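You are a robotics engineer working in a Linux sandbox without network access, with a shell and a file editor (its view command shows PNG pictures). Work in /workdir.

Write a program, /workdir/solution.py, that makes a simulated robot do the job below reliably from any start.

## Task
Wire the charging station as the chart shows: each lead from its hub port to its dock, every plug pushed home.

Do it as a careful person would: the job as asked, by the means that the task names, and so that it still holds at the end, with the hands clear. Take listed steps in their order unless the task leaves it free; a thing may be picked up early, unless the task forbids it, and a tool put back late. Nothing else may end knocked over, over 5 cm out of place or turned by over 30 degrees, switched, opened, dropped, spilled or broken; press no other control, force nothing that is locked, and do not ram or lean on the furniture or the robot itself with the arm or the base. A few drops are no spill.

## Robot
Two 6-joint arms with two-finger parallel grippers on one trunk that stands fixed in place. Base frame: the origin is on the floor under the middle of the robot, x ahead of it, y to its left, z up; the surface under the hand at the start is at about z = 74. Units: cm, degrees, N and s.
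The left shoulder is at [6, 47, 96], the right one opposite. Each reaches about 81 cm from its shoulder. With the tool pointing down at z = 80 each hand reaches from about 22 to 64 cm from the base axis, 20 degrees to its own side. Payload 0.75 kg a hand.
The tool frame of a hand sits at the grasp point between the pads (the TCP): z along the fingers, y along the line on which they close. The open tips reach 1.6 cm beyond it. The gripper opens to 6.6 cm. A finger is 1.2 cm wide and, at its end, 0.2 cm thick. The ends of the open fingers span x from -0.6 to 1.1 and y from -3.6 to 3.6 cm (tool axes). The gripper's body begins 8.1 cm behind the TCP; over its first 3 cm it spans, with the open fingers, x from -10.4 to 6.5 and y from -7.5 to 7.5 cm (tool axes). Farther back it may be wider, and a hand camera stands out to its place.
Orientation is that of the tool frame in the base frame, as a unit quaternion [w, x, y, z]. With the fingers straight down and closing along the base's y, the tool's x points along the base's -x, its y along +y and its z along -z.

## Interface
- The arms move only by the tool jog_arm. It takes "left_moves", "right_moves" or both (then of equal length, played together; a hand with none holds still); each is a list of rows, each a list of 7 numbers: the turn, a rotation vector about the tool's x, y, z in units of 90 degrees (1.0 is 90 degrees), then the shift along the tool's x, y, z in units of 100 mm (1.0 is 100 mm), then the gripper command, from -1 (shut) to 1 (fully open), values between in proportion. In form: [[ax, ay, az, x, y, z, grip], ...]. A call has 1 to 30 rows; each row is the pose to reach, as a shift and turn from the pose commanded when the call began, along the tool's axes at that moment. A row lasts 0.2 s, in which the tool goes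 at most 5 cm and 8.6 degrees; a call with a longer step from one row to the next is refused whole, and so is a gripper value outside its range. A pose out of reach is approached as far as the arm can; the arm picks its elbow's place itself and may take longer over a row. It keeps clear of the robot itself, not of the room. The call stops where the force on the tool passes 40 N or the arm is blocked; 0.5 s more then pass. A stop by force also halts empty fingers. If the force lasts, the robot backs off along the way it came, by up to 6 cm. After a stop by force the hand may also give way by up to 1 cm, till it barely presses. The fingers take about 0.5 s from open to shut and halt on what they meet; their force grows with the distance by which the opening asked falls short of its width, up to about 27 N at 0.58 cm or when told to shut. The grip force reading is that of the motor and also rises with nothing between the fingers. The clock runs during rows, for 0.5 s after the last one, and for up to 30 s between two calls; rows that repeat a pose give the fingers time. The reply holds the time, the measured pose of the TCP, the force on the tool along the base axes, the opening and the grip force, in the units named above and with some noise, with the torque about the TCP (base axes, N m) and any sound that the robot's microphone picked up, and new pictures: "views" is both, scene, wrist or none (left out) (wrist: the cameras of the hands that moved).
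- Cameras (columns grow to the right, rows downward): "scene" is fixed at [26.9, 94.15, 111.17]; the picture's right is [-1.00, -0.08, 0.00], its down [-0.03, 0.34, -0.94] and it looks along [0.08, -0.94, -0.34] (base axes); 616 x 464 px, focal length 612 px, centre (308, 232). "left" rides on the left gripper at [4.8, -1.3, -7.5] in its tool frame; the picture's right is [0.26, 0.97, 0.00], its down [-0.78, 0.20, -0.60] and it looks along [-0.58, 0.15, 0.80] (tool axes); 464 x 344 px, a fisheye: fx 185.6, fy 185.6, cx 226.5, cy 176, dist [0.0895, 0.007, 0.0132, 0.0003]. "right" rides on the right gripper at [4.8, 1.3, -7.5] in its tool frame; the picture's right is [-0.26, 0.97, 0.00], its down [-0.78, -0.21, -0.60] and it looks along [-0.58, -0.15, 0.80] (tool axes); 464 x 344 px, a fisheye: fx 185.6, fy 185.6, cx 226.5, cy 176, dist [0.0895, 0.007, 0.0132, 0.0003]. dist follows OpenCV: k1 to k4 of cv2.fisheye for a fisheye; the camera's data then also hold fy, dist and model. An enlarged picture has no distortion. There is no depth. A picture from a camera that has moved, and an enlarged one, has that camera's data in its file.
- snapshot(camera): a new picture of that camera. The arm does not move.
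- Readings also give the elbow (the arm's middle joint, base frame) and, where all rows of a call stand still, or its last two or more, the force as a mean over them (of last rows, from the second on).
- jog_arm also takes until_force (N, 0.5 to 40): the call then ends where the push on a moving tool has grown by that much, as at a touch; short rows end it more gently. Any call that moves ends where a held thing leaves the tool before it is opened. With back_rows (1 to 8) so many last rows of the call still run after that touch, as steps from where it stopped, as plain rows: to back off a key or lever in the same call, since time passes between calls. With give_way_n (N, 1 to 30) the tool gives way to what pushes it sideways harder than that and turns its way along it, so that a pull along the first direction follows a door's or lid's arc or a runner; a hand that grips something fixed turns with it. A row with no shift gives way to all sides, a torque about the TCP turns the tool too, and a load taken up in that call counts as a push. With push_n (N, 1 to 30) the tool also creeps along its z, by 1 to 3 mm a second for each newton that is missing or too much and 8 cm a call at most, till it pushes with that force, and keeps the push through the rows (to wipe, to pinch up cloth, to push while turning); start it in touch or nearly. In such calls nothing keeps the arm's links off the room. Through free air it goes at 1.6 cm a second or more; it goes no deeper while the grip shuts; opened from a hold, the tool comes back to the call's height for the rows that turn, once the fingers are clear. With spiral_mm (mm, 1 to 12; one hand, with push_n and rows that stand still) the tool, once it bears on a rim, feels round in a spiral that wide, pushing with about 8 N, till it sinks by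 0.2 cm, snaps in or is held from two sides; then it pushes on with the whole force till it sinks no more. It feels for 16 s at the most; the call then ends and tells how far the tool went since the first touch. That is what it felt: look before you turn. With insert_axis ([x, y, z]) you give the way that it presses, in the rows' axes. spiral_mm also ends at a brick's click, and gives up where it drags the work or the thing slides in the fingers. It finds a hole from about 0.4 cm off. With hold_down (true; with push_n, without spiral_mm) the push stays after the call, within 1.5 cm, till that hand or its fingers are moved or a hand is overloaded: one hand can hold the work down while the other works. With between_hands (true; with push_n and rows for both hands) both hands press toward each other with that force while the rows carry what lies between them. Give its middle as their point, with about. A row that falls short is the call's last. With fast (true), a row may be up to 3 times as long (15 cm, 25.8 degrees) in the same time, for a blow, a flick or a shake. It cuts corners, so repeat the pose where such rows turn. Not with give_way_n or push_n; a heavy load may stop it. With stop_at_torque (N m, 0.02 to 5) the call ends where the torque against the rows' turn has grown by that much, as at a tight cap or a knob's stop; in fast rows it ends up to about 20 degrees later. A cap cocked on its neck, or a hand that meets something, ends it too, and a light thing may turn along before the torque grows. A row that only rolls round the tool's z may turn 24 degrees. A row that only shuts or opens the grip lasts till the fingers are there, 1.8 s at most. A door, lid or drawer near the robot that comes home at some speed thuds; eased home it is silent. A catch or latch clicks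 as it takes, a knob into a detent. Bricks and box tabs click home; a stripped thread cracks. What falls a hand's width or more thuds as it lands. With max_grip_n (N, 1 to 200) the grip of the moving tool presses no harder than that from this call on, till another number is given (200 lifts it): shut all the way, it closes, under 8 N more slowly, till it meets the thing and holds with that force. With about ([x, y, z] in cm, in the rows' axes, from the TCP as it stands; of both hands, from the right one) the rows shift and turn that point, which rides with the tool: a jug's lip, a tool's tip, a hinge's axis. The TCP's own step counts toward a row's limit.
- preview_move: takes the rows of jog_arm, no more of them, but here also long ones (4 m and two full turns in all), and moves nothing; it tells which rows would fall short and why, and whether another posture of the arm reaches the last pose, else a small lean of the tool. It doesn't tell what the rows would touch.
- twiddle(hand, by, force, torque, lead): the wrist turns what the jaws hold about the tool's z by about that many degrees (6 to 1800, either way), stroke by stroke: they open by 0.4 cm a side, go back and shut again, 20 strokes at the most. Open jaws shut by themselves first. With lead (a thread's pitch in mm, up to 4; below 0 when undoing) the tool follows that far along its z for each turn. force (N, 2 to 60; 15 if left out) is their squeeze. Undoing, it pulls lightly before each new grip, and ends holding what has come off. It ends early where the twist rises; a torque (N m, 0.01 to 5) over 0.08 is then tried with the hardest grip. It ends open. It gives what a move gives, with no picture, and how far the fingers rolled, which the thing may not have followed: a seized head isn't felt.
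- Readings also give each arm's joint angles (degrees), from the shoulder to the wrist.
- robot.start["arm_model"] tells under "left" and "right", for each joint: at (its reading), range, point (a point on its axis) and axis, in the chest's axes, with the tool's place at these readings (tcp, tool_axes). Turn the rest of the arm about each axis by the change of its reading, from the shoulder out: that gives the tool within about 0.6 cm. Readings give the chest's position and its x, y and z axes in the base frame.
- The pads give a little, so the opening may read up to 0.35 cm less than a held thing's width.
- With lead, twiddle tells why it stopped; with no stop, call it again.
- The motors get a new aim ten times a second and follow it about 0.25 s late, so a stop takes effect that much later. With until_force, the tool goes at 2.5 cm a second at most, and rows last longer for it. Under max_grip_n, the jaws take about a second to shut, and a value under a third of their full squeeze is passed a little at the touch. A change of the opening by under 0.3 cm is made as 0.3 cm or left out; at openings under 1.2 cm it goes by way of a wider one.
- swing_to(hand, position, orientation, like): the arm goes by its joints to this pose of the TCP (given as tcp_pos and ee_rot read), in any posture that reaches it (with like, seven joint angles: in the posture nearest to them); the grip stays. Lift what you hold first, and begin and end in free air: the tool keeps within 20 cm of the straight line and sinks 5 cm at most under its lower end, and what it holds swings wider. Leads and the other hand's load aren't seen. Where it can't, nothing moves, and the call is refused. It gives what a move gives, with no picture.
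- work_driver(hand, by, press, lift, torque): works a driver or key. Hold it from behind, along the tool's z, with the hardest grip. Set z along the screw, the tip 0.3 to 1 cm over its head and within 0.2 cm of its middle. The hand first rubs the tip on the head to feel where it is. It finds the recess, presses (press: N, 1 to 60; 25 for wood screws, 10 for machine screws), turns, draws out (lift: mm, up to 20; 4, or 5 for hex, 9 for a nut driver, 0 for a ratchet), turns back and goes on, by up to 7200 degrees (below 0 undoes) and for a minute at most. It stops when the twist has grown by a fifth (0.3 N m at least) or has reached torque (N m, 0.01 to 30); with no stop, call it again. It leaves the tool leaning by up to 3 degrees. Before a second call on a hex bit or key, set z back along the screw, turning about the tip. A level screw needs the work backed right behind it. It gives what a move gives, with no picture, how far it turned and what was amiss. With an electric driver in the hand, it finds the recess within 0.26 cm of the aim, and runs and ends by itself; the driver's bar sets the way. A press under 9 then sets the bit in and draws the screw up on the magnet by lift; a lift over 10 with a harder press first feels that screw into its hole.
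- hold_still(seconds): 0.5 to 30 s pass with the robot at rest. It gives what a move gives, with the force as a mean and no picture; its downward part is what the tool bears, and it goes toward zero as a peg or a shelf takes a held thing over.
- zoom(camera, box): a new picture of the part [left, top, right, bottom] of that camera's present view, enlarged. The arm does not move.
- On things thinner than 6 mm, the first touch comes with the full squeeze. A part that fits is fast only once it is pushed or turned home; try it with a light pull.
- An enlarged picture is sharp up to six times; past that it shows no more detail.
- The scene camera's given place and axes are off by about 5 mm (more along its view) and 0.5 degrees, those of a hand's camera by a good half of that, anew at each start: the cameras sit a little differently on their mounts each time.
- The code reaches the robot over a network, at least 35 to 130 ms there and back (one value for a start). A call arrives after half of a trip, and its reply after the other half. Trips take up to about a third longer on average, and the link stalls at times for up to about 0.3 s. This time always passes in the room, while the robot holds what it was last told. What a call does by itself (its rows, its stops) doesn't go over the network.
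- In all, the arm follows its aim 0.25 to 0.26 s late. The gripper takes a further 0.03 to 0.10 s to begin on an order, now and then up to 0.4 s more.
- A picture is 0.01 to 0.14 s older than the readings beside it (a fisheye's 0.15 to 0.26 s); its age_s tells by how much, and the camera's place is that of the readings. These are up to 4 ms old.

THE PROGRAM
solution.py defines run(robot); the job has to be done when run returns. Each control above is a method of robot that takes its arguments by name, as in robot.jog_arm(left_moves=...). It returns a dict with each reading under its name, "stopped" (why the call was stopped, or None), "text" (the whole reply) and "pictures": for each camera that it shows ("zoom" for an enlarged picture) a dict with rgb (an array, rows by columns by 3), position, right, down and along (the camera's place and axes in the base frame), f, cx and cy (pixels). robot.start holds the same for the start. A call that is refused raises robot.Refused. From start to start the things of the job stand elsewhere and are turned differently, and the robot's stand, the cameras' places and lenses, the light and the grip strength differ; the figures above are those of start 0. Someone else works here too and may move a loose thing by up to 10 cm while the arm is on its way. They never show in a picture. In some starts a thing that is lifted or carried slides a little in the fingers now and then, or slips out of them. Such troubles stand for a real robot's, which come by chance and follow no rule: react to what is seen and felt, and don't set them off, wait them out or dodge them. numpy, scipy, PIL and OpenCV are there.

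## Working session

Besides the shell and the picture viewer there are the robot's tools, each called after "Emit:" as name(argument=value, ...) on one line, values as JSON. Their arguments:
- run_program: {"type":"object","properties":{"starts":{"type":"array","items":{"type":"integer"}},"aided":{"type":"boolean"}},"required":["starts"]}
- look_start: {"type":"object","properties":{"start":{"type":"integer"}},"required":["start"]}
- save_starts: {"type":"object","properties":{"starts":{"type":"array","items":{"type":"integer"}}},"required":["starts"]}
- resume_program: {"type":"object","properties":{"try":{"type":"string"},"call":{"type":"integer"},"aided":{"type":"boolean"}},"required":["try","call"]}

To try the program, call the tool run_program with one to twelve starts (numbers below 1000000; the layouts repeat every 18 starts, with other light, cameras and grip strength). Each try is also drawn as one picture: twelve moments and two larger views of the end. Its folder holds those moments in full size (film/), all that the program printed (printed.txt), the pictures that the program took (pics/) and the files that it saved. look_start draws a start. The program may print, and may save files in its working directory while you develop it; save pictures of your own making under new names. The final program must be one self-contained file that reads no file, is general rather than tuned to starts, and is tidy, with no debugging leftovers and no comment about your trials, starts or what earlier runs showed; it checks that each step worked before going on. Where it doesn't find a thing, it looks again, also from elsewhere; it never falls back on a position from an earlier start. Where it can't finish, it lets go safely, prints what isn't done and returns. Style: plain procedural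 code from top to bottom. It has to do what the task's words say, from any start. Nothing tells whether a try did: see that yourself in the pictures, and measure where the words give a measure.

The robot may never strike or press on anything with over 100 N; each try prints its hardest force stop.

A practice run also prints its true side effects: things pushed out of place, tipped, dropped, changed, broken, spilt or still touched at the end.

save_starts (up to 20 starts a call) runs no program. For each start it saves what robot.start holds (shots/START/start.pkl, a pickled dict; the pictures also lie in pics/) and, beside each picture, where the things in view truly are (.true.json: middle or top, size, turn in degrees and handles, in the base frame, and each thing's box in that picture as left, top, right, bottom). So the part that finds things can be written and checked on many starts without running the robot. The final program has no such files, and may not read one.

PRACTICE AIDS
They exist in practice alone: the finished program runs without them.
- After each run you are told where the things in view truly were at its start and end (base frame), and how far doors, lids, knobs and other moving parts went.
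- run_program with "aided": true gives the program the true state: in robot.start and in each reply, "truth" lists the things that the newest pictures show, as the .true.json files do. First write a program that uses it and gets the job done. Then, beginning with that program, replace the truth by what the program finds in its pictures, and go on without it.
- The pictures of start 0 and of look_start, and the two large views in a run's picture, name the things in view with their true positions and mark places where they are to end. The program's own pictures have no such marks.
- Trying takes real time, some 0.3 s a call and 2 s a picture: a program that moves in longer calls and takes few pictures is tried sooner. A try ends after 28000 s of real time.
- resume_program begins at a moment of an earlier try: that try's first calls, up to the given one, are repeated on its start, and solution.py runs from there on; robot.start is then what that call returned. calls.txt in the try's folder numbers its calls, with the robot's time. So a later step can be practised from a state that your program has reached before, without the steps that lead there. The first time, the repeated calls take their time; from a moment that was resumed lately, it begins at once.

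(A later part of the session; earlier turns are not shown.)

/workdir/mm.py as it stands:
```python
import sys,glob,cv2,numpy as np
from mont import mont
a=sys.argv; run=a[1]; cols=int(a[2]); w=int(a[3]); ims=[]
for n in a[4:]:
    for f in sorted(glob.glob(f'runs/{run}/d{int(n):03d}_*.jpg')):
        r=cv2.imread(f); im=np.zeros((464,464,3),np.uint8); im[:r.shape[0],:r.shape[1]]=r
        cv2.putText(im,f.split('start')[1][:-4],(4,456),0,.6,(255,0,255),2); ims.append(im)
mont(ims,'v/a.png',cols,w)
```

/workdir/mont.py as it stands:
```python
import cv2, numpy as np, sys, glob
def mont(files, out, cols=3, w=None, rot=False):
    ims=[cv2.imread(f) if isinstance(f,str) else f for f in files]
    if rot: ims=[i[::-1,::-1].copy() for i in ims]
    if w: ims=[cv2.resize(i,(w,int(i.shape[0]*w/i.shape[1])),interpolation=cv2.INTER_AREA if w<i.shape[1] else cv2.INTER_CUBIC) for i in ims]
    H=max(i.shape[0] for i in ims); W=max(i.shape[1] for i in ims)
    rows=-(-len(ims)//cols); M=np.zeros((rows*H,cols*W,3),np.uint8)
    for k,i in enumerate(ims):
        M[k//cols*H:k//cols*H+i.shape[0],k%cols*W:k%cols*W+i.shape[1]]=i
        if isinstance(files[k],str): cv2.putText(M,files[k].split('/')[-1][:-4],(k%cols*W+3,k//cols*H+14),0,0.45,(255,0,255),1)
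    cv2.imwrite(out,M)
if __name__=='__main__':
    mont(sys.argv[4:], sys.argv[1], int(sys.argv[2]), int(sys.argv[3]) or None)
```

View /workdir/runs/027_start9/film.png

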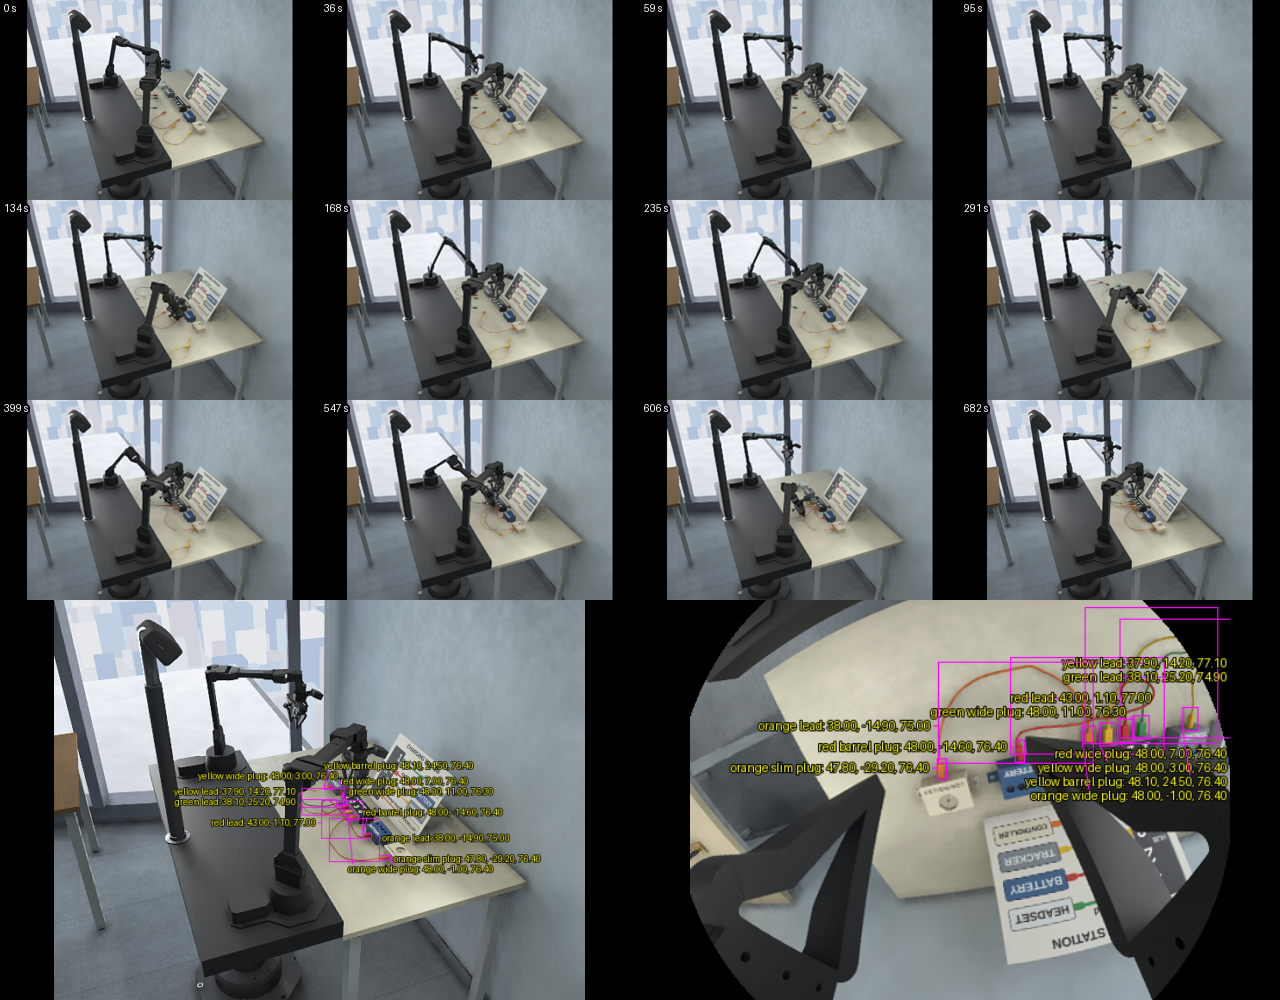

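```bash
cd /workdir && cp -r src src_v3 && for s in 17 8; do echo == $s; grep -v '^      \|^spots\|pic \|   fits\|   held\|   port\|   grip\|   down\|^study\|^mount' runs/027_start$s/notes.txt | cut -c1-220; done
```

```text
== 17
leans left [[0.3, -1.7, 6.9], [0.0, -1.3, 7.6], [-1.5, -1.3, 7.5]]
leans right [[-1.1, 1.4, -0.6], [-1.3, 0.6, -0.3], [-0.8, -0.5, -0.1]]
chart [('red', 1, -15), ('orange', 3, -30), ('yellow', 2, 25), ('green', 0, 40)] [0.92 0.91 0.9  0.88]
row heading 0.2
JOB the orange lead in its dock 0 t=69.1 real=109 cpu=20
aside yellow wide right 5 [ 46.  -19.7  74.4] 5
   put [ 37.7 -42.2  74.5] [-0.12 -0.    0.05] [-4.  -0.8 15.2]
JOB the orange lead in its dock 1 t=97.5 real=155 cpu=24
route right 25 slim [ 36.8 -11.6  74.6] -32 True
   >> 123.4 ['heard: snap']
   RESULT orange slim right snap 0.61
JOB the green lead in its dock 0 t=130.7 real=222 cpu=28
aside red barrel left 5 [38.1 38.9 74.5] 35
   put [37.7 47.8 74.5] [-0.09 -0.03  0.13] [-1.3  1.   9. ]
JOB the green lead in its dock 1 t=156.7 real=262 cpu=32
route left 15 slim [40.3 19.2 74.2] -16 True
   >> 185.6 ['heard: snap']
   RESULT green slim left snap 0.68
JOB the orange lead in hub port 4 0 t=192.5 real=334 cpu=36
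route right 30 wide [43.8  3.1 74.1] 48 True
   >> 221.7 ['heard: snap']
   RESULT orange wide right snap 0.64
JOB the green lead in hub port 1 0 t=229.3 real=398 cpu=39
aside red wide left 15 [47.  26.3 74.3] -2
   put [43.7 55.3 74.5] [0.17 0.15 0.13] [1.2 1.1 0.8]
JOB the green lead in hub port 1 1 t=254.4 real=446 cpu=42
route left 15 wide [37.5 16.8 74.3] -54 True
   >> 281.5 ['heard: snap']
   RESULT green wide left snap 0.74
JOB the red lead in hub port 2 0 t=288.8 real=514 cpu=44
route left 30 wide [38.5 53.9 74.1] 72 True
   >> 318.2 ['heard: snap']
   RESULT red wide left snap 0.72
JOB the red lead in its dock 0 t=325.7 real=592 cpu=49
route left 25 barrel [37.7 44.9 74.3] 84 False
   >> 340.3 ['stopped in row 1 (left hand): the force on the tool passed its limit at 52 N (the readings are from after the stop); the commanded pose is n']
SETBACK stopped in row 1 (left hand): the force on the tool passed its limit at 52 N (the readings are from after the stop); the commanded pose is now the measured one
JOB the red lead in its dock 1 t=349.1 real=623 cpu=53
route left 25 barrel [37.2 44.5 74.4] 85 False
   put [37.7  0.3 74.5] [ 0.01 -0.02 -0.08] [-0.2  3.1  1.3]
JOB the red lead in its dock 2 t=378.6 real=679 cpu=57
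route right 10 barrel [31.  -0.7 74.7] -85 True
   >> 409.5 ['heard: snap']
   RESULT red barrel right snap 0.91
JOB the yellow lead in hub port 3 0 t=417.2 real=781 cpu=59
route right 5 wide [ 37.4 -42.3  74.5] -4 False
   put [37.7  0.3 74.5] [-0.21  0.4   0.32] [-0.3  2.4  4.9]
JOB the yellow lead in hub port 3 1 t=444.4 real=839 cpu=62
route left 30 wide [37.3  2.8 74.5] 35 True
   RESULT yellow wide left miss 0.27
   RESULT yellow wide left miss 0.21
   RESULT yellow wide left miss 0.19
   RESULT yellow wide left miss -0.01
   >> 526.7 ['heard: snap']
   RESULT yellow wide left snap 0.93
JOB the yellow lead in its dock 0 t=534.4 real=1035 cpu=67
route right 25 barrel [ 42.9 -31.8  74.8] -55 False
   put [37.7 -2.2 74.5] [0.2  0.19 0.49] [-3.1 -2.8  9.8]
JOB the yellow lead in its dock 1 t=560.8 real=1095 cpu=71
route left 30 barrel [37.5 -0.4 74.7] 6 True
   >> 590.1 ['heard: snap']
   RESULT yellow barrel left snap 0.99
   inspect orange slim [-0.12 -0.   -0.13] 0.74 [0.   0.03 0.01] out 0.09
   inspect red barrel [0.38 0.03 0.01] 0.86 [-0.17  0.01  0.07] out 0.2
   inspect orange wide [-0.2   0.01  0.09] 0.83 [ 0.06 -0.02 -0.07] out 0.1
   inspect yellow wide [-0.02  0.01  0.02] 0.82 [ 0.09  0.07 -0.07] out 0.07
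   inspect red wide [-0.34 -0.24  0.16] 0.7 [ 0.11  0.03 -0.13] out 0.09
   inspect green wide [ 0.03  0.37 -0.08] 0.71 [ 0.08  0.   -0.12] out 0.11
   inspect yellow barrel [-0.07 -0.35 -0.12] 0.86 [ 0.   -0.    0.03] out 0.08
   inspect green slim [ 0.03 -0.19 -0.04] 0.6 [ 0.05 -0.03 -0.04] out 0.07
END [] t=627.3 real=1192 cpu=79
== 8
leans left [[0.7, 0.6, 0.5], [-0.1, 0.4, 0.2], [0.6, 0.2, 0.6]]
leans right [[-1.2, 2.9, 2.7], [-1.9, 1.5, 4.0], [-2.3, -1.0, 4.2]]
chart [('red', 1, -14), ('orange', 3, -29), ('yellow', 2, 25), ('green', 0, 39)] [0.92 0.65 0.93 0.91]
row heading 0.3
JOB the orange lead in its dock 0 t=74.8 real=116 cpu=22
aside yellow wide right 5 [ 46.5 -21.8  74.4] -27
   put [ 43.7 -44.5  74.5] [-0.08  0.01  0.03] [-0.3  0.   1.2]
JOB the orange lead in its dock 1 t=103.7 real=160 cpu=26
route right 25 slim [ 44.1 -11.3  74.5] 14 True
   >> 132.3 ['heard: snap']
   RESULT orange slim right snap 0.59
JOB the green lead in its dock 0 t=139.3 real=220 cpu=30
aside red wide left 5 [40.7 31.2 74.3] -30
   put [37.7 48.  74.5] [-0.1   0.06  0.03] [-0.1  0.4  0.7]
JOB the green lead in its dock 1 t=164.7 real=259 cpu=34
route left 15 slim [45.4 24.7 74.2] -11 True
   >> 196.0 ['heard: snap']
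   RESULT green slim left snap 0.53
JOB the orange lead in hub port 4 0 t=203.2 real=323 cpu=38
route right 25 wide [39.2  3.3 74. ] 56 True
   >> 234.0 ['heard: snap']
   RESULT orange wide right snap 0.74
JOB the green lead in hub port 1 0 t=241.8 real=386 cpu=41
route left 20 wide [42.3  9.5 74.2] -42 True
   >> 270.6 ['heard: snap']
   RESULT green wide left snap 0.92
JOB the red lead in hub port 2 0 t=278.4 real=448 cpu=44
route left 5 wide [37.5 48.1 74.3] 4 True
   >> 306.7 ['heard: snap']
   RESULT red wide left snap 0.79
JOB the red lead in its dock 0 t=315.3 real=521 cpu=47
route left 25 barrel [45.4 41.5 74.5] 52 False
   >> 343.1 ['heard: pop']
   put [40.7  0.5 74.5] [ 0.16 -0.02  0.11] [0.2 1.4 5.7]
   inspect orange slim [-0.01 -0.14 -0.12] 0.86 [ 0.02 -0.01 -0.  ] out 0.08
   inspect orange wide [-0.15 -0.08  0.06] 0.88 [ 0.03 -0.01 -0.06] out 0.12
   inspect red wide [ 0.01 -0.07  0.05] 0.87 [ 0.01  0.03 -0.04] out 0.13
   inspect green wide [-0.01 -0.11  0.11] 0.8 [ 0.09  0.04 -0.09] out 0.09
   inspect green slim [-0.24 -0.15 -0.85] 0.49 [-0.08  0.07  0.01] out 0.17
JOB the red lead in its dock 1 t=377.8 real=626 cpu=54
route right 30 barrel [41.4 -0.3 75.2] -23 True
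   >> 406.5 ['heard: snap']
   RESULT red barrel right snap 0.89
JOB the yellow lead in hub port 3 0 t=413.5 real=696 cpu=57
route right 5 wide [ 43.2 -44.9  74.2] -12 False
   put [37.7  0.5 74.5] [ 0.08 -0.15  0.48] [-5.3 -7.4 11.5]
JOB the yellow lead in hub port 3 1 t=441.4 real=757 cpu=60
route left 30 wide [38.   1.2 74.4] 28 True
   RESULT yellow wide left miss -0.15
   >> 485.6 ['stopped in row 1 (left hand): the arm was blocked; the commanded pose is now the measured one']
SETBACK stopped in row 1 (left hand): the arm was blocked; the commanded pose is now the measured one
JOB the yellow lead in hub port 3 2 t=493.6 real=911 cpu=63
   inspect yellow wide [-0.2   0.01  0.05] 0.8 [-0.33 -0.05 -0.01] out 0.44
   >> 514.0 ['stopped in row 1 (left hand): the arm was blocked; the commanded pose is now the measured one']
SETBACK stopped in row 1 (left hand): the arm was blocked; the commanded pose is now the measured one
JOB the yellow lead in hub port 3 3 t=522.1 real=970 cpu=65
   inspect yellow wide [-0.23 -0.05  0.05] 0.78 [-0.18  0.    0.02] out 0.27
   >> 544.2 ['stopped in row 1 (left hand): the arm was blocked; the commanded pose is now the measured one']
SETBACK stopped in row 1 (left hand): the arm was blocked; the commanded pose is now the measured one
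JOB the yellow lead in hub port 3 4 t=552.2 real=1009 cpu=67
   inspect yellow wide [-0.19 -0.01  0.06] 0.76 [-0.18 -0.05  0.02] out 0.26
   >> 573.5 ['stopped in row 1 (left hand): the arm was blocked; the commanded pose is now the measured one']
SETBACK stopped in row 1 (left hand): the arm was blocked; the commanded pose is now the measured one
JOB the yellow lead in hub port 3 5 t=581.6 real=1054 cpu=70
   inspect yellow wide [-0.2  -0.05  0.07] 0.78 [-0.16  0.01 -0.01] out 0.27
JOB the yellow lead in hub port 3 6 t=612.2 real=1091 cpu=72
   inspect yellow wide [-0.19 -0.09  0.02] 0.79 [-0.16  0.02 -0.01] out 0.27
JOB the yellow lead in hub port 3 7 t=636.7 real=1136 cpu=74
   inspect yellow wide [-0.22 -0.    0.04] 0.78 [-0.15 -0.02 -0.03] out 0.28
   >> 653.3 ['heard: snap']
JOB the yellow lead in its dock 0 t=662.1 real=1166 cpu=76
route right 25 barrel [ 39.1 -32.3  75.1] -71 False
   put [37.7 -4.5 74.5] [0.2  0.11 0.38] [-1.8 -3.2  8.4]
JOB the yellow lead in its dock 1 t=689.7 real=1211 cpu=80
route left 30 barrel [37.6 -4.4 74.5] 1 True
   >> 721.5 ['heard: snap']
   RESULT yellow barrel left snap 0.8
   inspect orange slim [ 0.   -0.15 -0.17] 0.87 [ 0.02 -0.    0.  ] out 0.08
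   inspect red barrel [ 0.11 -0.21 -0.11] 0.92 [-0.11  0.01  0.09] out 0.12
   inspect orange wide [-0.15 -0.08  0.06] 0.77 [ 0.02 -0.02 -0.05] out 0.12
   inspect yellow wide [-0.2  -0.01  0.08] 0.77 [ 0.01  0.01 -0.03] out 0.12
   inspect red wide [-0.04 -0.15  0.17] 0.73 [ 0.    0.1  -0.04] out 0.13
   inspect green wide [-0.04 -0.11  0.1 ] 0.81 [ 0.08  0.03 -0.08] out 0.09
   inspect yellow barrel [-0.03  0.03 -0.02] 0.86 [-0.06 -0.01 -0.02] out 0.18
   inspect green slim [ 0.46 -0.21 -0.87] 0.63 [-0.8   0.13  0.01] out 0.89
JOB the green lead in its dock 2 t=760.5 real=1322 cpu=89
   inspect green slim [ 0.49 -0.14 -0.9 ] 0.62 [-0.81  0.    0.03] out 0.89
JOB the green lead in its dock 3 t=768.1 real=1332 cpu=91
route left 15 slim [49.2 39.5 75.4] 7 True
   put [43.7 40.5 74.5] [-0.09 -0.05  0.02] [-0.4  0.4  4.6]
JOB the green lead in its dock 4 t=792.1 real=1374 cpu=94
route left 10 slim [43.3 40.7 75. ] 10 True
   RESULT green slim left stuck 1.86
JOB the green lead in its dock 5 t=828.5 real=1448 cpu=97
JOB the green lead in its dock 6 t=835.8 real=1458 cpu=98
route left 15 slim [49.1 39.5 75.4] 11 True
   put [43.7 40.5 74.5] [-0.01  0.06  0.11] [-1.4  0.8  3.5]
JOB the green lead in its dock 7 t=858.9 real=1497 cpu=100
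route left 10 slim [43.4 40.8 75. ] 11 True
   >> 885.7 ['heard: snap']
   RESULT green slim left snap 0.67
   inspect orange slim [ 0.02 -0.15 -0.14] 0.85 [0.02 0.   0.  ] out 0.08
   inspect red barrel [ 0.06 -0.13 -0.16] 0.92 [-0.1   0.01  0.09] out 0.13
   inspect orange wide [-0.15 -0.05  0.05] 0.75 [ 0.03 -0.02 -0.05] out 0.12
   inspect yellow wide [-0.2  -0.01  0.04] 0.71 [ 0.    0.01 -0.03] out 0.13
   inspect red wide [-0.02 -0.16  0.13] 0.74 [ 0.    0.11 -0.04] out 0.13
   inspect green wide [-0.03 -0.12  0.11] 0.81 [ 0.1   0.04 -0.1 ] out 0.09
   inspect yellow barrel [ 0.02 -0.04 -0.04] 0.8 [-0.09  0.02  0.  ] out 0.19
   inspect green slim [ 0.03 -0.03 -0.03] 0.8 [ 0.06 -0.   -0.07] out 0.08
END [] t=924.1 real=1594 cpu=109
```

```bash
cd /workdir && awk '/JOB the red lead in its dock 0/,/JOB the red lead in its dock 1/' runs/027_start17/notes.txt | cut -c1-220; grep -n -B8 -A2 "340\.[0-9]" runs/027_start17/calls.txt | cut -c1-260 | head -30; awk '/JOB the yellow lead in hub port 3 1/,/JOB the yellow lead in its dock 0/' runs/027_start17/notes.txt | grep -v '^      at' | cut -c1-200
```

```text
JOB the red lead in its dock 0 t=325.7 real=592 cpu=49
   fits 0.83 [('barrel', 10.5, 0.95), ('wide', 3.2, 0.3)] (array([37.71, 44.91, 74.35]), array([84., -1.,  3.]))
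   [pic 70 plug]
route left 25 barrel [37.7 44.9 74.3] 84 False
   fits 0.8 [('barrel', 7.6, 0.66), ('wide', 2.2, 0.2), ('wide on edge', 6.7, 0.56), ('barrel', 7.8, 0.65), ('wide', 2.7, 0.32), ('barrel', 2.9, 0.34), ('wide', 2.6, 0.32)] (array([38.  , 45.7 , 73.81]), array([84., -6.,
   [pic 71 near]
   grip (1.7, 0.8, 0.8) -0.03
   down [ 0.06 -0.02  0.73] [-15.7   0.2  33.6]
   >> 340.3 ['stopped in row 1 (left hand): the force on the tool passed its limit at 52 N (the readings are from after the stop); the commanded pose is n']
SETBACK stopped in row 1 (left hand): the force on the tool passed its limit at 52 N (the readings are from after the stop); the commanded pose is now the measured one
spots red [([37.0, 41.0], 84, [0.67, 0.72])]
spots yellow [([35.0, -43.0], -6, [0.75, 0.6]), ([44.0, -36.0], 48, [0.69, 0.69])]
JOB the red lead in its dock 1 t=349.1 real=623 cpu=53
324-324 331.5 s zoom
325-325 333.6 s jog_arm
326-326 333.7 s zoom
327-327 335.1 s preview_move
328-328 336.6 s jog_arm
329-329 337.4 s jog_arm
330-330 338.6 s jog_arm
331-331 339.5 s jog_arm
332:332 340.3 s jog_arm
333-333 341.3 s jog_arm
334-334 342.6 s jog_arm
JOB the yellow lead in hub port 3 1 t=444.4 real=839 cpu=62
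   fits 0.93 [('wide', 11.3, 0.99), ('barrel', 4.7, 0.43)] (array([37.31,  2.79, 74.54]), array([35., -3.,  5.]))
   [pic 91 plug]
route left 30 wide [37.3  2.8 74.5] 35 True
   fits 0.93 [('wide', 9.5, 1.0), ('barrel', 3.6, 0.51)] (array([37.45,  2.69, 74.64]), array([36., -1.,  6.]))
   [pic 92 near]
   grip (1.1, 0.25, 0.8) 0.22
   down [ 0.15 -0.1   0.13] [-0.6  0.6  1.3]
   held [-0.75  0.01  2.06] [-0.5 27.7  0.5] 5.8 0.71 1.62 23.0 1
   held [-0.76  0.01  2.06] [-0.3 27.7  0.4] 6.8 0.89 1.62 22.6 1
   [pic 94 port]
   port [0.15 0.21 0.1 ] [ 0.3 -1.1 -0.1] 0.79 11.1 [-0.15 -0.01  0.07]
   held [-0.78  0.01  2.07] [-0.4 27.7  0.3] 6.7 0.88 1.62 23.3 1
   [pic 95 port]
   port [ 0.05 -0.02  0.03] [ 0.  -0.1  0. ] 0.8 11.4 [-0.05  0.02  0.03]
      f 3 -0.0 [-0.2   0.04] [-6.5  6.2  3.1] 1.62
      f 6 0.01 [-0.21  0.04] [-10.6   4.5   1.9] 1.62
      f 9 0.06 [-0.18  0.05] [-10.5   5.    1.4] 1.62
      f 12 0.25 [-0.07  0.06] [-11.7   2.6  -0.1] 1.62
      f 15 0.27 [-0.08  0.06] [-15.1   2.8   1.5] 1.62
      f 18 0.27 [-0.09  0.06] [-19.7   2.8  -1. ] 1.62
   RESULT yellow wide left miss 0.27
   held [-0.75  0.02  2.03] [-0.2 27.4  0.4] 7.2 0.94 1.62 22.9 1
   [pic 96 port]
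   port [-0.02  0.03 -0.  ] [-0. -0.  0.] 0.8 11.9 [0.02 0.04 0.  ]
      f 3 0.11 [-0.13 -0.11] [-10.8   5.4   3.2] 1.62
      f 6 0.17 [-0.13 -0.08] [-11.4   4.5   2.6] 1.62
      f 9 0.19 [-0.13 -0.08] [-14.4   7.4   2.7] 1.62
      f 12 0.2 [-0.14 -0.09] [-20.    7.9   3.1] 1.62
      f 15 0.21 [-0.15 -0.1 ] [-24.    7.3   4.2] 1.62
   RESULT yellow wide left miss 0.21
   held [-0.8   0.04  1.93] [-0.3 24.1  0.4] 7.9 1.0 1.62 23.0 1
   [pic 97 port]
   port [-0.01  0.    0.  ] [0.  0.1 0.1] 0.81 10.0 [ 0.01  0.03 -0.  ]
      f 3 0.06 [-0.16  0.01] [-10.2   5.3   2.9] 1.62
      f 6 0.13 [-0.18  0.03] [-10.6   5.2   4.4] 1.62
      f 9 0.17 [-0.17  0.04] [-13.5   4.7   1.1] 1.62
      f 12 0.18 [-0.18  0.04] [-15.8   6.5   1.1] 1.62
      f 15 0.19 [-0.18  0.02] [-20.4   5.5   2.7] 1.62
   RESULT yellow wide left miss 0.19
   held [-0.83  0.02  1.89] [-0.4 22.4  0.4] 8.1 1.0 1.58 23.2 1
   [pic 98 port]
   port [-0.05 -0.1   0.05] [-0.1  0.1  0.1] 0.79 11.1 [ 0.05  0.04 -0.02]
      f 3 -0.03 [-0.3  -0.32] [-9.5  4.8  1.9] 1.58
      f 6 -0.04 [-0.35 -0.3 ] [-13.3   7.1   2.7] 1.58
      f 9 -0.03 [-0.38 -0.31] [-17.8   8.3   1.9] 1.58
      f 12 -0.03 [-0.39 -0.31] [-19.5   7.2   1.7] 1.58
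      f 15 -0.01 [-0.4  -0.32] [-22.3   7.8   4.7] 1.58
   RESULT yellow wide left miss -0.01
   held [-0.85  0.02  1.89] [-0.5 22.4  0.3] 8.0 0.98 1.58 23.2 1
   [pic 99 port]
   port [-0.04 -0.05  0.04] [-0.  -0.1  0.1] 0.78 11.8 [ 0.04  0.05 -0.  ]
      f 3 0.15 [-0.06  0.03] [-6.8  3.4  0.9] 1.58
      f 6 0.19 [-0.1   0.03] [-9.5  4.9  1.5] 1.58
      f 9 0.26 [-0.07  0.02] [-12.2   4.7   0.5] 1.58
      f 12 0.39 [-0.08  0.03] [-14.3   4.2   0.8] 1.58
      f 15 0.44 [-0.09  0.03] [-19.5   6.1   1.6] 1.58
      f 18 0.45 [-0.1   0.03] [-18.9   4.6   0.7] 1.58
      f 20 0.47 [-0.1   0.03] [-21.2   4.8  -1.1] 1.58
      f 22 0.72 [-0.08  0.05] [-16.8   0.7  -5.7] 1.58
   >> 526.7 ['heard: snap']
      f 24 0.93 [-0.05  0.05] [-21.9   2.6  -4.7] 1.58
   RESULT yellow wide left snap 0.93
spots yellow [([41.0, -31.0], -54, [0.69, 0.7])]
JOB the yellow lead in its dock 0 t=534.4 real=1035 cpu=67
```

```bash
cd /workdir && awk '/JOB the yellow lead in hub port 3 1/,/JOB the yellow lead in its dock 0/' runs/027_start8/notes.txt | grep -v '^      at\|^spots\|fits' | cut -c1-170
```

```text
JOB the yellow lead in hub port 3 1 t=441.4 real=757 cpu=60
   [pic 89 plug]
route left 30 wide [38.   1.2 74.4] 28 True
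   [pic 90 near]
   grip (2.3, 0.25, 0.8) 0.21
   down [-0.05 -0.09  0.11] [-1.6  1.   3.1]
   held [-1.85 -0.01  2.57] [ 0.7 30.3  0.2] 3.5 0.92 1.58 30.0 1
   held [-1.95  0.01  2.47] [ 0.4 26.1  0.1] 4.0 0.99 1.58 29.7 1
   [pic 92 port]
   port [ 0.14  0.01 -0.02] [ 0.1  0.  -0. ] 0.79 16.0 [-0.14 -0.01  0.05]
   held [-1.99  0.01  2.42] [ 0.2 24.7 -0. ] 3.9 1.0 1.58 30.0 1
   [pic 93 port]
   port [ 0.05  0.03 -0.04] [0.1 0.3 0. ] 0.83 8.6 [-0.05 -0.03  0.  ]
      f 3 -0.19 [-0.15 -0.17] [-7.3  4.9  1.1] 1.58
      f 6 -0.17 [-0.19 -0.15] [-9.2  1.3  2.6] 1.58
      f 9 -0.17 [-0.19 -0.15] [-12.6   5.2   2.1] 1.58
      f 12 -0.16 [-0.19 -0.15] [-18.2   5.9   1.4] 1.58
      f 15 -0.15 [-0.2  -0.15] [-17.6   4.    1.2] 1.58
   RESULT yellow wide left miss -0.15
   held [-1.92 -0.    2.6 ] [ 0.2 27.   0.1] 4.6 0.99 1.58 30.1 1
   [pic 94 port]
   port [ 0.02 -0.   -0.01] [0.1 0.3 0.1] 0.82 9.4 [-0.02 -0.03  0.01]
      f 3 -0.07 [-0.07  0.04] [-5.1  2.3  0.7] 1.58
      f 6 0.02 [-0.11  0.04] [-8.5  3.  -0.1] 1.58
      f 9 0.06 [-0.12  0.03] [-11.8   2.7   1.1] 1.58
      f 12 0.15 [-0.09  0.03] [-12.1   0.9  -1.3] 1.58
      f 15 0.23 [-0.06  0.05] [-14.    2.8  -1.6] 1.58
      f 18 0.24 [-0.07  0.05] [-16.7   1.1  -1.4] 1.58
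      f 20 0.37 [-0.1   0.14] [-21.3   1.7  -0.6] 1.58
      f 22 0.38 [-0.11  0.17] [-21.1   2.4  -1. ] 1.58
   >> 485.6 ['stopped in row 1 (left hand): the arm was blocked; the commanded pose is now the measured one']
SETBACK stopped in row 1 (left hand): the arm was blocked; the commanded pose is now the measured one
JOB the yellow lead in hub port 3 2 t=493.6 real=911 cpu=63
   [pic 97 inspect]
   inspect yellow wide [-0.2   0.01  0.05] 0.8 [-0.33 -0.05 -0.01] out 0.44
   [pic 97 inspect]
   [pic 98 near]
   grip (3.5, 0.8, 0.8) 0.02
   down [ 0.07 -0.1   0.3 ] [-2.1  2.5  1.9]
      f 3 0.34 [-0.15  0.32] [-3.9  1.4  1. ] 0.53
      f 6 0.34 [-0.16  0.31] [-6.5  1.9  0.2] 0.53
      f 9 0.34 [-0.16  0.31] [-9.5  0.7  0.8] 0.53
      f 12 0.35 [-0.18  0.31] [-12.7   2.1   1.5] 0.53
      f 15 0.33 [-0.19  0.32] [-15.4   3.3  -0.1] 0.53
      f 18 0.34 [-0.21  0.33] [-19.    1.1   0.6] 0.53
      f 20 0.36 [-0.21  0.35] [-20.    3.8   1.7] 0.53
      f 22 0.54 [-0.26  0.49] [-22.3   3.4   0.6] 0.53
      f 24 0.55 [-0.27  0.49] [-25.2   5.    0.4] 0.53
   >> 514.0 ['stopped in row 1 (left hand): the arm was blocked; the commanded pose is now the measured one']
SETBACK stopped in row 1 (left hand): the arm was blocked; the commanded pose is now the measured one
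JOB the yellow lead in hub port 3 3 t=522.1 real=970 cpu=65
   [pic 101 inspect]
   inspect yellow wide [-0.23 -0.05  0.05] 0.78 [-0.18  0.    0.02] out 0.27
   [pic 101 inspect]
   [pic 102 near]
   grip (2.0, 0.8, 0.8) -0.02
   down [-0.04 -0.19 -0.02] [-0.7  1.   0.9]
      f 3 0.43 [-0.06  0.02] [-3.9 -1.4  6.1] 1.58
      f 6 0.42 [-0.06  0.02] [-7.3  2.3  3.3] 1.58
      f 9 0.42 [-0.06  0.03] [-10.3   2.8   1.1] 1.58
      f 12 0.43 [-0.08  0.02] [-9.8 -1.3  2.6] 1.58
      f 15 0.43 [-0.08  0.02] [-14.   -0.2   2.7] 1.58
      f 18 0.43 [-0.09  0.02] [-18.4   3.    1. ] 1.58
      f 20 0.44 [-0.09  0.02] [-21.4   3.3   1. ] 1.58
      f 22 0.44 [-0.1   0.02] [-21.2   2.5   0.9] 1.58
      f 24 0.45 [-0.1   0.01] [-23.7   2.8   1.2] 1.58
      f 26 0.45 [-0.11  0.02] [-23.9   6.5  -2.6] 1.58
      f 28 0.45 [-0.11  0.02] [-24.1   3.7  -0.9] 1.58
      f 30 0.47 [-0.13  0.01] [-30.2   8.7  -0.7] 1.58
   >> 544.2 ['stopped in row 1 (left hand): the arm was blocked; the commanded pose is now the measured one']
SETBACK stopped in row 1 (left hand): the arm was blocked; the commanded pose is now the measured one
JOB the yellow lead in hub port 3 4 t=552.2 real=1009 cpu=67
   [pic 105 inspect]
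   inspect yellow wide [-0.19 -0.01  0.06] 0.76 [-0.18 -0.05  0.02] out 0.26
   [pic 105 inspect]
   [pic 106 near]
   grip (3.5, 0.8, 0.8) 0.02
   down [0.02 0.06 0.1 ] [-0.5  1.1  2.3]
      f 3 0.54 [-0.02  0.15] [-4.6  3.5  2.3] 0.59
      f 6 0.55 [-0.04  0.13] [-9.9  2.9  1.9] 0.59
      f 9 0.56 [-0.06  0.12] [-12.8   6.4   1.3] 0.59
      f 12 0.56 [-0.06  0.11] [-14.    1.4   1.7] 0.59
      f 15 0.56 [-0.07  0.11] [-17.9   4.4   1.6] 0.59
      f 18 0.56 [-0.08  0.11] [-20.8   4.6   1. ] 0.59
      f 20 0.57 [-0.08  0.11] [-22.7   6.1   1.9] 0.59
      f 22 0.56 [-0.1   0.07] [-24.6   6.3   0.7] 0.59
      f 24 0.57 [-0.09  0.07] [-27.4   7.3   1.3] 0.59
      f 26 0.58 [-0.1   0.06] [-30.6   9.6  -0.3] 0.59
   >> 573.5 ['stopped in row 1 (left hand): the arm was blocked; the commanded pose is now the measured one']
SETBACK stopped in row 1 (left hand): the arm was blocked; the commanded pose is now the measured one
JOB the yellow lead in hub port 3 5 t=581.6 real=1054 cpu=70
   [pic 109 inspect]
   inspect yellow wide [-0.2  -0.05  0.07] 0.78 [-0.16  0.01 -0.01] out 0.27
   [pic 109 inspect]
   [pic 110 near]
   grip (2.0, 0.8, 0.8) -0.02
   down [-0.    0.04 -0.07] [ 0.4 -0.5  1.3]
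      f 3 0.52 [-0.02 -0.06] [-5.6  1.6  4.3] 1.58
      f 6 0.53 [-0.04 -0.06] [-8.4  4.9  2.4] 1.58
      f 9 0.53 [-0.05 -0.06] [-11.2   4.    3.1] 1.58
      f 12 0.55 [-0.06 -0.04] [-14.1   2.8   1.7] 1.58
      f 15 0.54 [-0.06 -0.04] [-17.7   7.4   1.5] 1.58
      f 18 0.54 [-0.07 -0.04] [-19.    2.9   2. ] 1.58
      f 20 0.55 [-0.07 -0.04] [-23.2   6.6   1.2] 1.58
      f 22 0.55 [-0.08 -0.05] [-20.1   2.2   3.4] 1.58
      f 24 0.55 [-0.08 -0.05] [-24.5   5.6   1.7] 1.58
      f 26 0.56 [-0.08 -0.04] [-28.1   7.1  -0.9] 1.58
      f 28 0.57 [-0.09 -0.04] [-30.2  10.   -1.8] 1.58
      f 30 0.57 [-0.09 -0.04] [-28.4   8.7  -1.7] 1.58
      f 32 0.57 [-0.09 -0.04] [-30.4  10.6  -1.7] 1.58
JOB the yellow lead in hub port 3 6 t=612.2 real=1091 cpu=72
   [pic 113 inspect]
   inspect yellow wide [-0.19 -0.09  0.02] 0.79 [-0.16  0.02 -0.01] out 0.27
   [pic 113 inspect]
   [pic 114 near]
   grip (3.5, 0.8, 0.8) 0.02
   down [ 0.04 -0.1   0.19] [ 0.  -0.1  1.3]
      f 3 0.15 [ 0.29 -0.74] [-8.   4.7  3.6] 0.43
      f 6 0.15 [ 0.27 -0.75] [-8.3  3.   2.3] 0.43
      f 9 0.16 [ 0.29 -0.73] [-9.8  0.4  2.3] 0.43
      f 12 0.17 [ 0.28 -0.74] [-14.8   3.9   1.9] 0.43
      f 15 0.17 [ 0.27 -0.74] [-14.9   1.8   2. ] 0.43
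JOB the yellow lead in hub port 3 7 t=636.7 real=1136 cpu=74
   [pic 117 inspect]
   inspect yellow wide [-0.22 -0.    0.04] 0.78 [-0.15 -0.02 -0.03] out 0.28
   [pic 117 inspect]
   [pic 118 near]
   grip (2.0, 0.8, 0.8) -0.02
   down [ 0.03 -0.03  0.02] [-2.3  3.8  0.4]
      f 3 0.48 [-0.1   0.03] [-6.4  3.2  0.9] 1.58
      f 6 0.48 [-0.12  0.02] [-9.   5.5  3.1] 1.58
      f 9 0.49 [-0.12  0.02] [-12.5   5.4   1.6] 1.58
      f 12 0.49 [-0.13  0.01] [-12.4   2.8   3.6] 1.58
      f 15 0.54 [-0.16  0.01] [-16.6   3.5   3.7] 1.58
   >> 653.3 ['heard: snap']
      f 18 0.66 [-0.13  0.02] [-15.5   2.6  -3.2] 1.58
JOB the yellow lead in its dock 0 t=662.1 real=1166 cpu=76
```

```bash
cd /workdir && python3 mm.py 027_start8 4 380 94 97 101 102 117 118 78 77 2>&1 | tail -3; cp v/a.png v/b.png; python3 mm.py 027_start17 4 380 70 71 92 95 96 97 98 99; ls runs/027_start8 | grep -c jpg; grep -n "inspect green slim" -B3 runs/027_start8/notes.txt | cut -c1-200 | head -20
```

```text
175
239-   [pic 73 inspect]
240-   fits 0.96 [('slim', 11.9, 0.99), ('wide', 5.1, 0.42)] (array([49.14, 39.44, 75.54]), array([ 5., -7.,  2.]))
241-   [pic 74 inspect]
242:   inspect green slim [-0.24 -0.15 -0.85] 0.49 [-0.08  0.07  0.01] out 0.17
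--
520-   [pic 137 inspect]
521-   fits 0.97 [('slim', 11.4, 0.99), ('wide', 4.5, 0.39)] (array([49.12, 39.46, 75.56]), array([ 5., -7.,  2.]))
522-   [pic 138 inspect]
523:   inspect green slim [ 0.46 -0.21 -0.87] 0.63 [-0.8   0.13  0.01] out 0.89
--
526-JOB the green lead in its dock 2 t=760.5 real=1322 cpu=89
527-   fits 0.97 [('slim', 11.4, 0.99), ('wide', 4.5, 0.39)] (array([49.14, 39.42, 75.56]), array([ 5., -5.,  1.]))
528-   [pic 141 inspect]
529:   inspect green slim [ 0.49 -0.14 -0.9 ] 0.62 [-0.81  0.    0.03] out 0.89
--
646-   [pic 175 inspect]
647-   fits 0.9 [('slim', 10.6, 1.0), ('wide', 4.1, 0.38)] (array([49.51, 39.52, 76.26]), array([1., 0., 1.]))
648-   [pic 176 inspect]
649:   inspect green slim [ 0.03 -0.03 -0.03] 0.8 [ 0.06 -0.   -0.07] out 0.08
```

View /workdir/v/b.png

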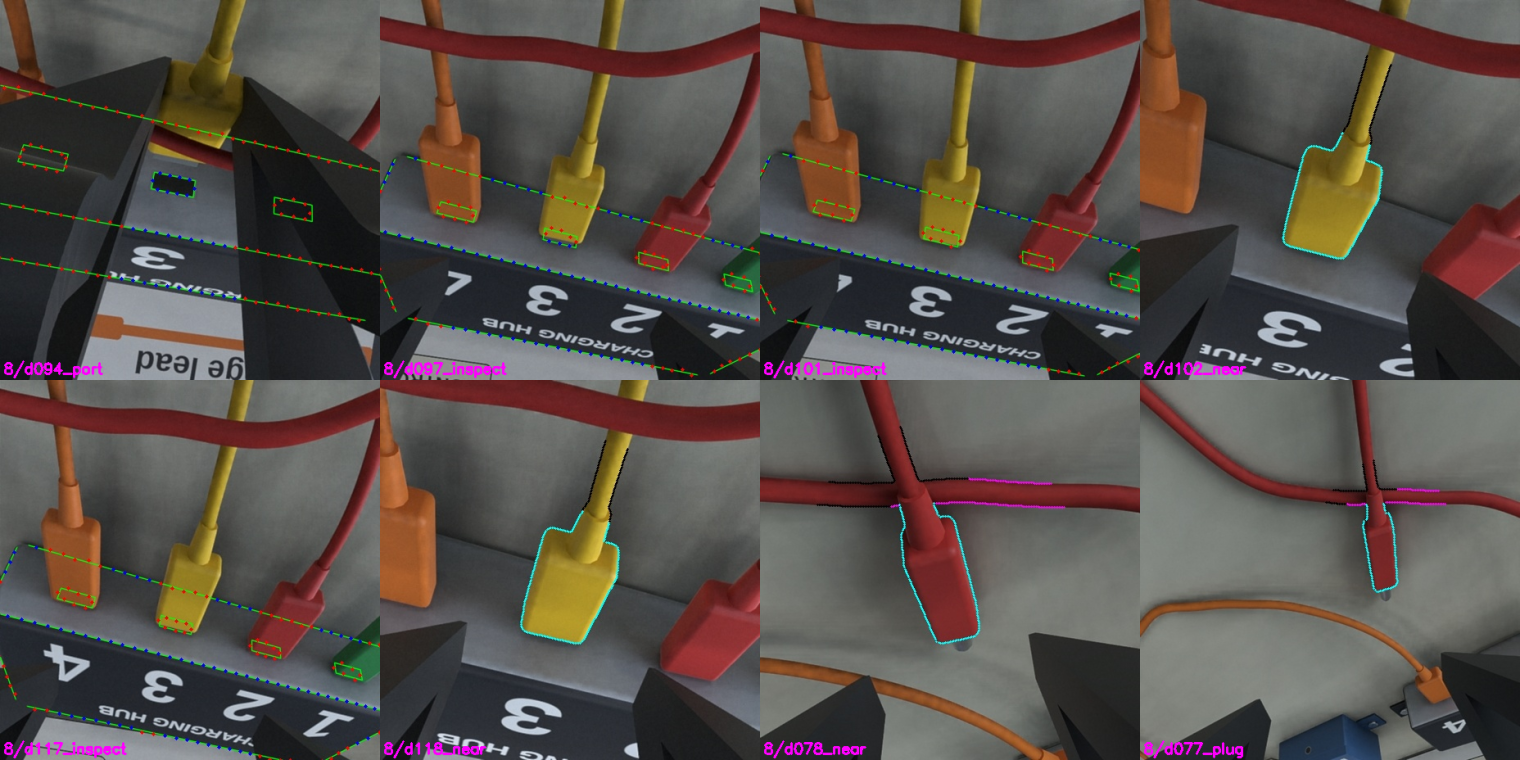

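View /workdir/v/a.png

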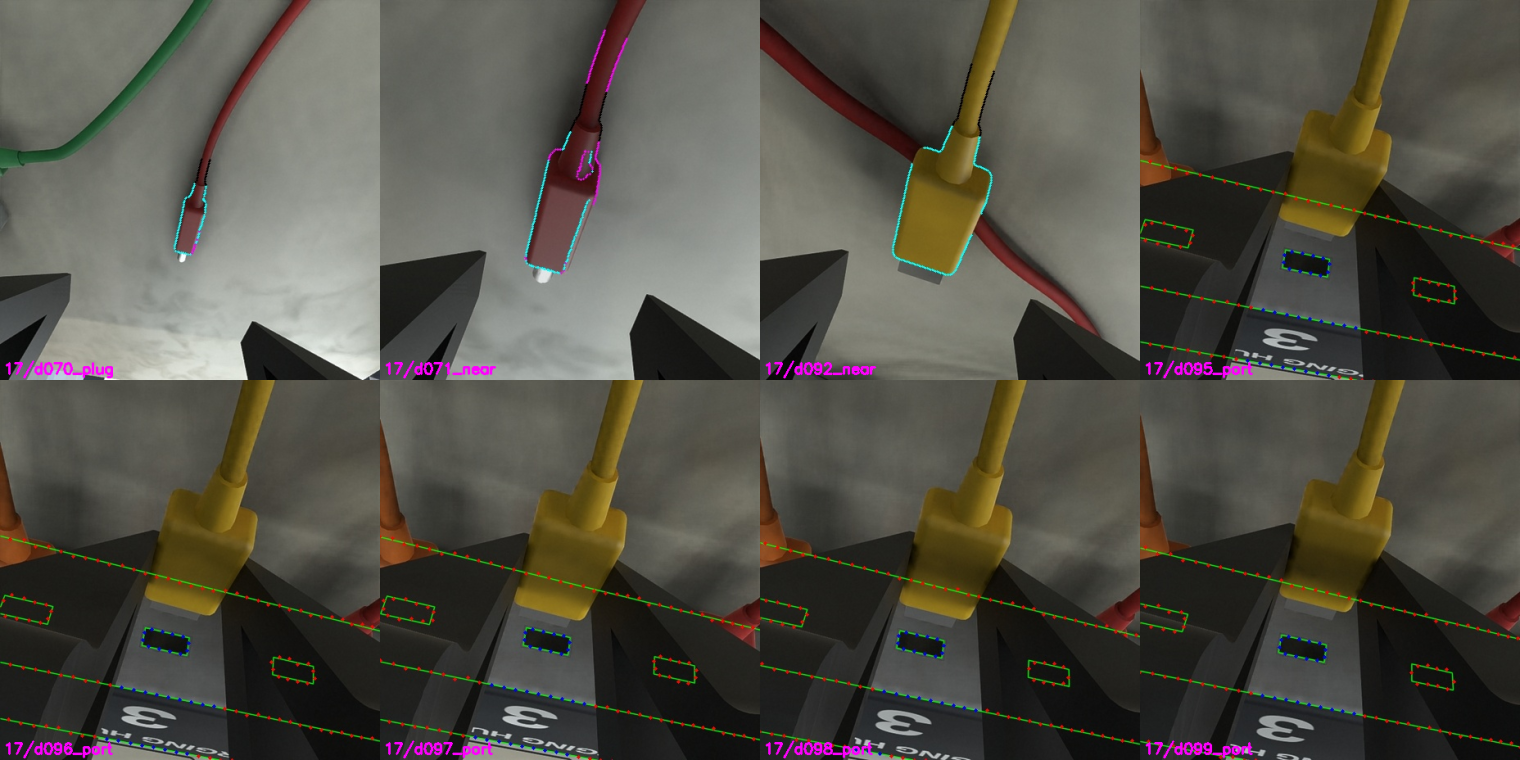

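```bash
cd /workdir && awk '/JOB the green lead in its dock 3/,/JOB the green lead in its dock 5/' runs/027_start8/notes.txt | grep -v '^spots' | cut -c1-190; ls runs/027_start8 | grep -A22 d141 | tr '\n' ' '; python3 mm.py 027_start8 4 380 74 138 144 145 146 151 152 153 ; cp v/a.png v/b.png; python3 top.py 027_start8 0 12
```

```text
JOB the green lead in its dock 3 t=768.1 real=1332 cpu=91
   fits 0.87 [('slim', 10.8, 0.94), ('wide', 4.2, 0.37)] (array([49.18, 39.52, 75.43]), array([ 7., -6.,  2.]))
   [pic 144 plug]
route left 15 slim [49.2 39.5 75.4] 7 True
   fits 0.9 [('slim', 10.5, 1.0), ('wide', 4.7, 0.46)] (array([49.09, 39.49, 75.85]), array([  6., -15.,   5.]))
   [pic 145 near]
   grip (1.7, 0.8, 0.8) -0.03
   down [-0.04 -0.06  0.05] [-1.7  0.2  2.5]
   held [-1.32  0.01  1.6 ] [ 0.3 -9.7  0.3] 6.7 0.81 1.19 30.1 1
   put [43.7 40.5 74.5] [-0.09 -0.05  0.02] [-0.4  0.4  4.6]
JOB the green lead in its dock 4 t=792.1 real=1374 cpu=94
   fits 0.93 [('slim', 10.3, 0.93), ('wide', 3.9, 0.34)] (array([43.31, 40.67, 75.01]), array([10., -1., -3.]))
   [pic 149 plug]
route left 10 slim [43.3 40.7 75. ] 10 True
   fits 0.93 [('slim', 9.0, 0.87), ('wide', 3.2, 0.31)] (array([43.32, 40.61, 75.2 ]), array([10., -6., -0.]))
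   [pic 150 near]
   grip (1.7, 0.8, 0.8) -0.03
   down [-0.02  0.03 -0.06] [ 1.2 -0.5  0.7]
   held [-1.54 -0.01  1.64] [-0.5 -1.9  0.4] 6.4 0.85 1.19 29.7 1
   held [-1.5   0.03  1.61] [-0.4 -3.7  0.2] 5.2 0.81 1.19 30.5 1
   [pic 152 port]
   port [-0.07  0.01  0.08] [ 0.1 -1.4 -0.2] 0.91 17.5 [ 0.07  0.02 -0.08]
   held [-1.5   0.02  1.58] [-0.4 -4.   0.2] 5.9 0.81 1.19 30.4 1
   [pic 153 port]
   port [-0.14 -0.01  0.24] [-0.1 -0.5  0. ] 0.83 15.7 [ 0.14  0.01 -0.14]
      at 1.2 -1.27 [-0.05 -0.  ]
      at 0.7 -0.66 [0.13 0.05]
      at 0.35 -0.3 [-0.04  0.03]
      at 0.12 -0.13 [-0.05 -0.04]
      at -0.1 0.03 [-0.04 -0.1 ]
      f 3 0.14 [ 0.01 -0.06] [-5.6  0.2 -1. ] 1.19
      f 6 0.21 [ 0.03 -0.08] [-5.6  0.1 -3.9] 1.19
      f 9 0.28 [ 0.03 -0.06] [-9.8  0.1 -2.1] 1.19
      f 12 0.31 [ 0.04 -0.06] [-11.4  -0.1  -2.6] 1.19
      f 15 0.45 [ 0.05 -0.  ] [-13.6  -0.1  -2.5] 1.19
      f 18 0.5 [0.02 0.14] [-19.8   0.6  -2.1] 1.19
      f 20 0.53 [0.02 0.16] [-21.7  -0.2  -1.3] 1.19
      f 22 0.63 [0.02 0.23] [-24.    1.6   2.3] 1.19
      f 24 0.9 [0.03 0.45] [-22.7   1.    0.8] 1.22
      f 26 1.86 [0.   1.05] [-17.1  -0.1   7. ] 1.19
   RESULT green slim left stuck 1.86
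JOB the green lead in its dock 5 t=828.5 real=1448 cpu=97
d141_inspect.jpg d142_leads.jpg d143_leads.jpg d144_plug.jpg d145_near.jpg d146_held.jpg d147_leads.jpg d148_leads.jpg d149_plug.jpg d150_near.jpg d151_held.jpg d152_port.jpg d153_port.jpg d154_leads.jpg d155_leads.jpg d156_inspect.jpg d157_leads.jpg d158_leads.jpg d159_plug.jpg d160_near.jpg d161_held.jpg d162_leads.jpg d163_leads.jpg [(18, 19), (20, 21), (25, 26), (32, 33), (37, 38), (44, 45), (51, 52), (58, 59), (65, 66), (75, 76), (82, 83), (87, 88), (95, 96), (99, 100), (103, 104), (107, 108), (111, 112), (115, 116), (119, 120), (124, 125), (139, 140), (142, 143), (147, 148), (154, 155), (157, 158), (162, 163)]
```

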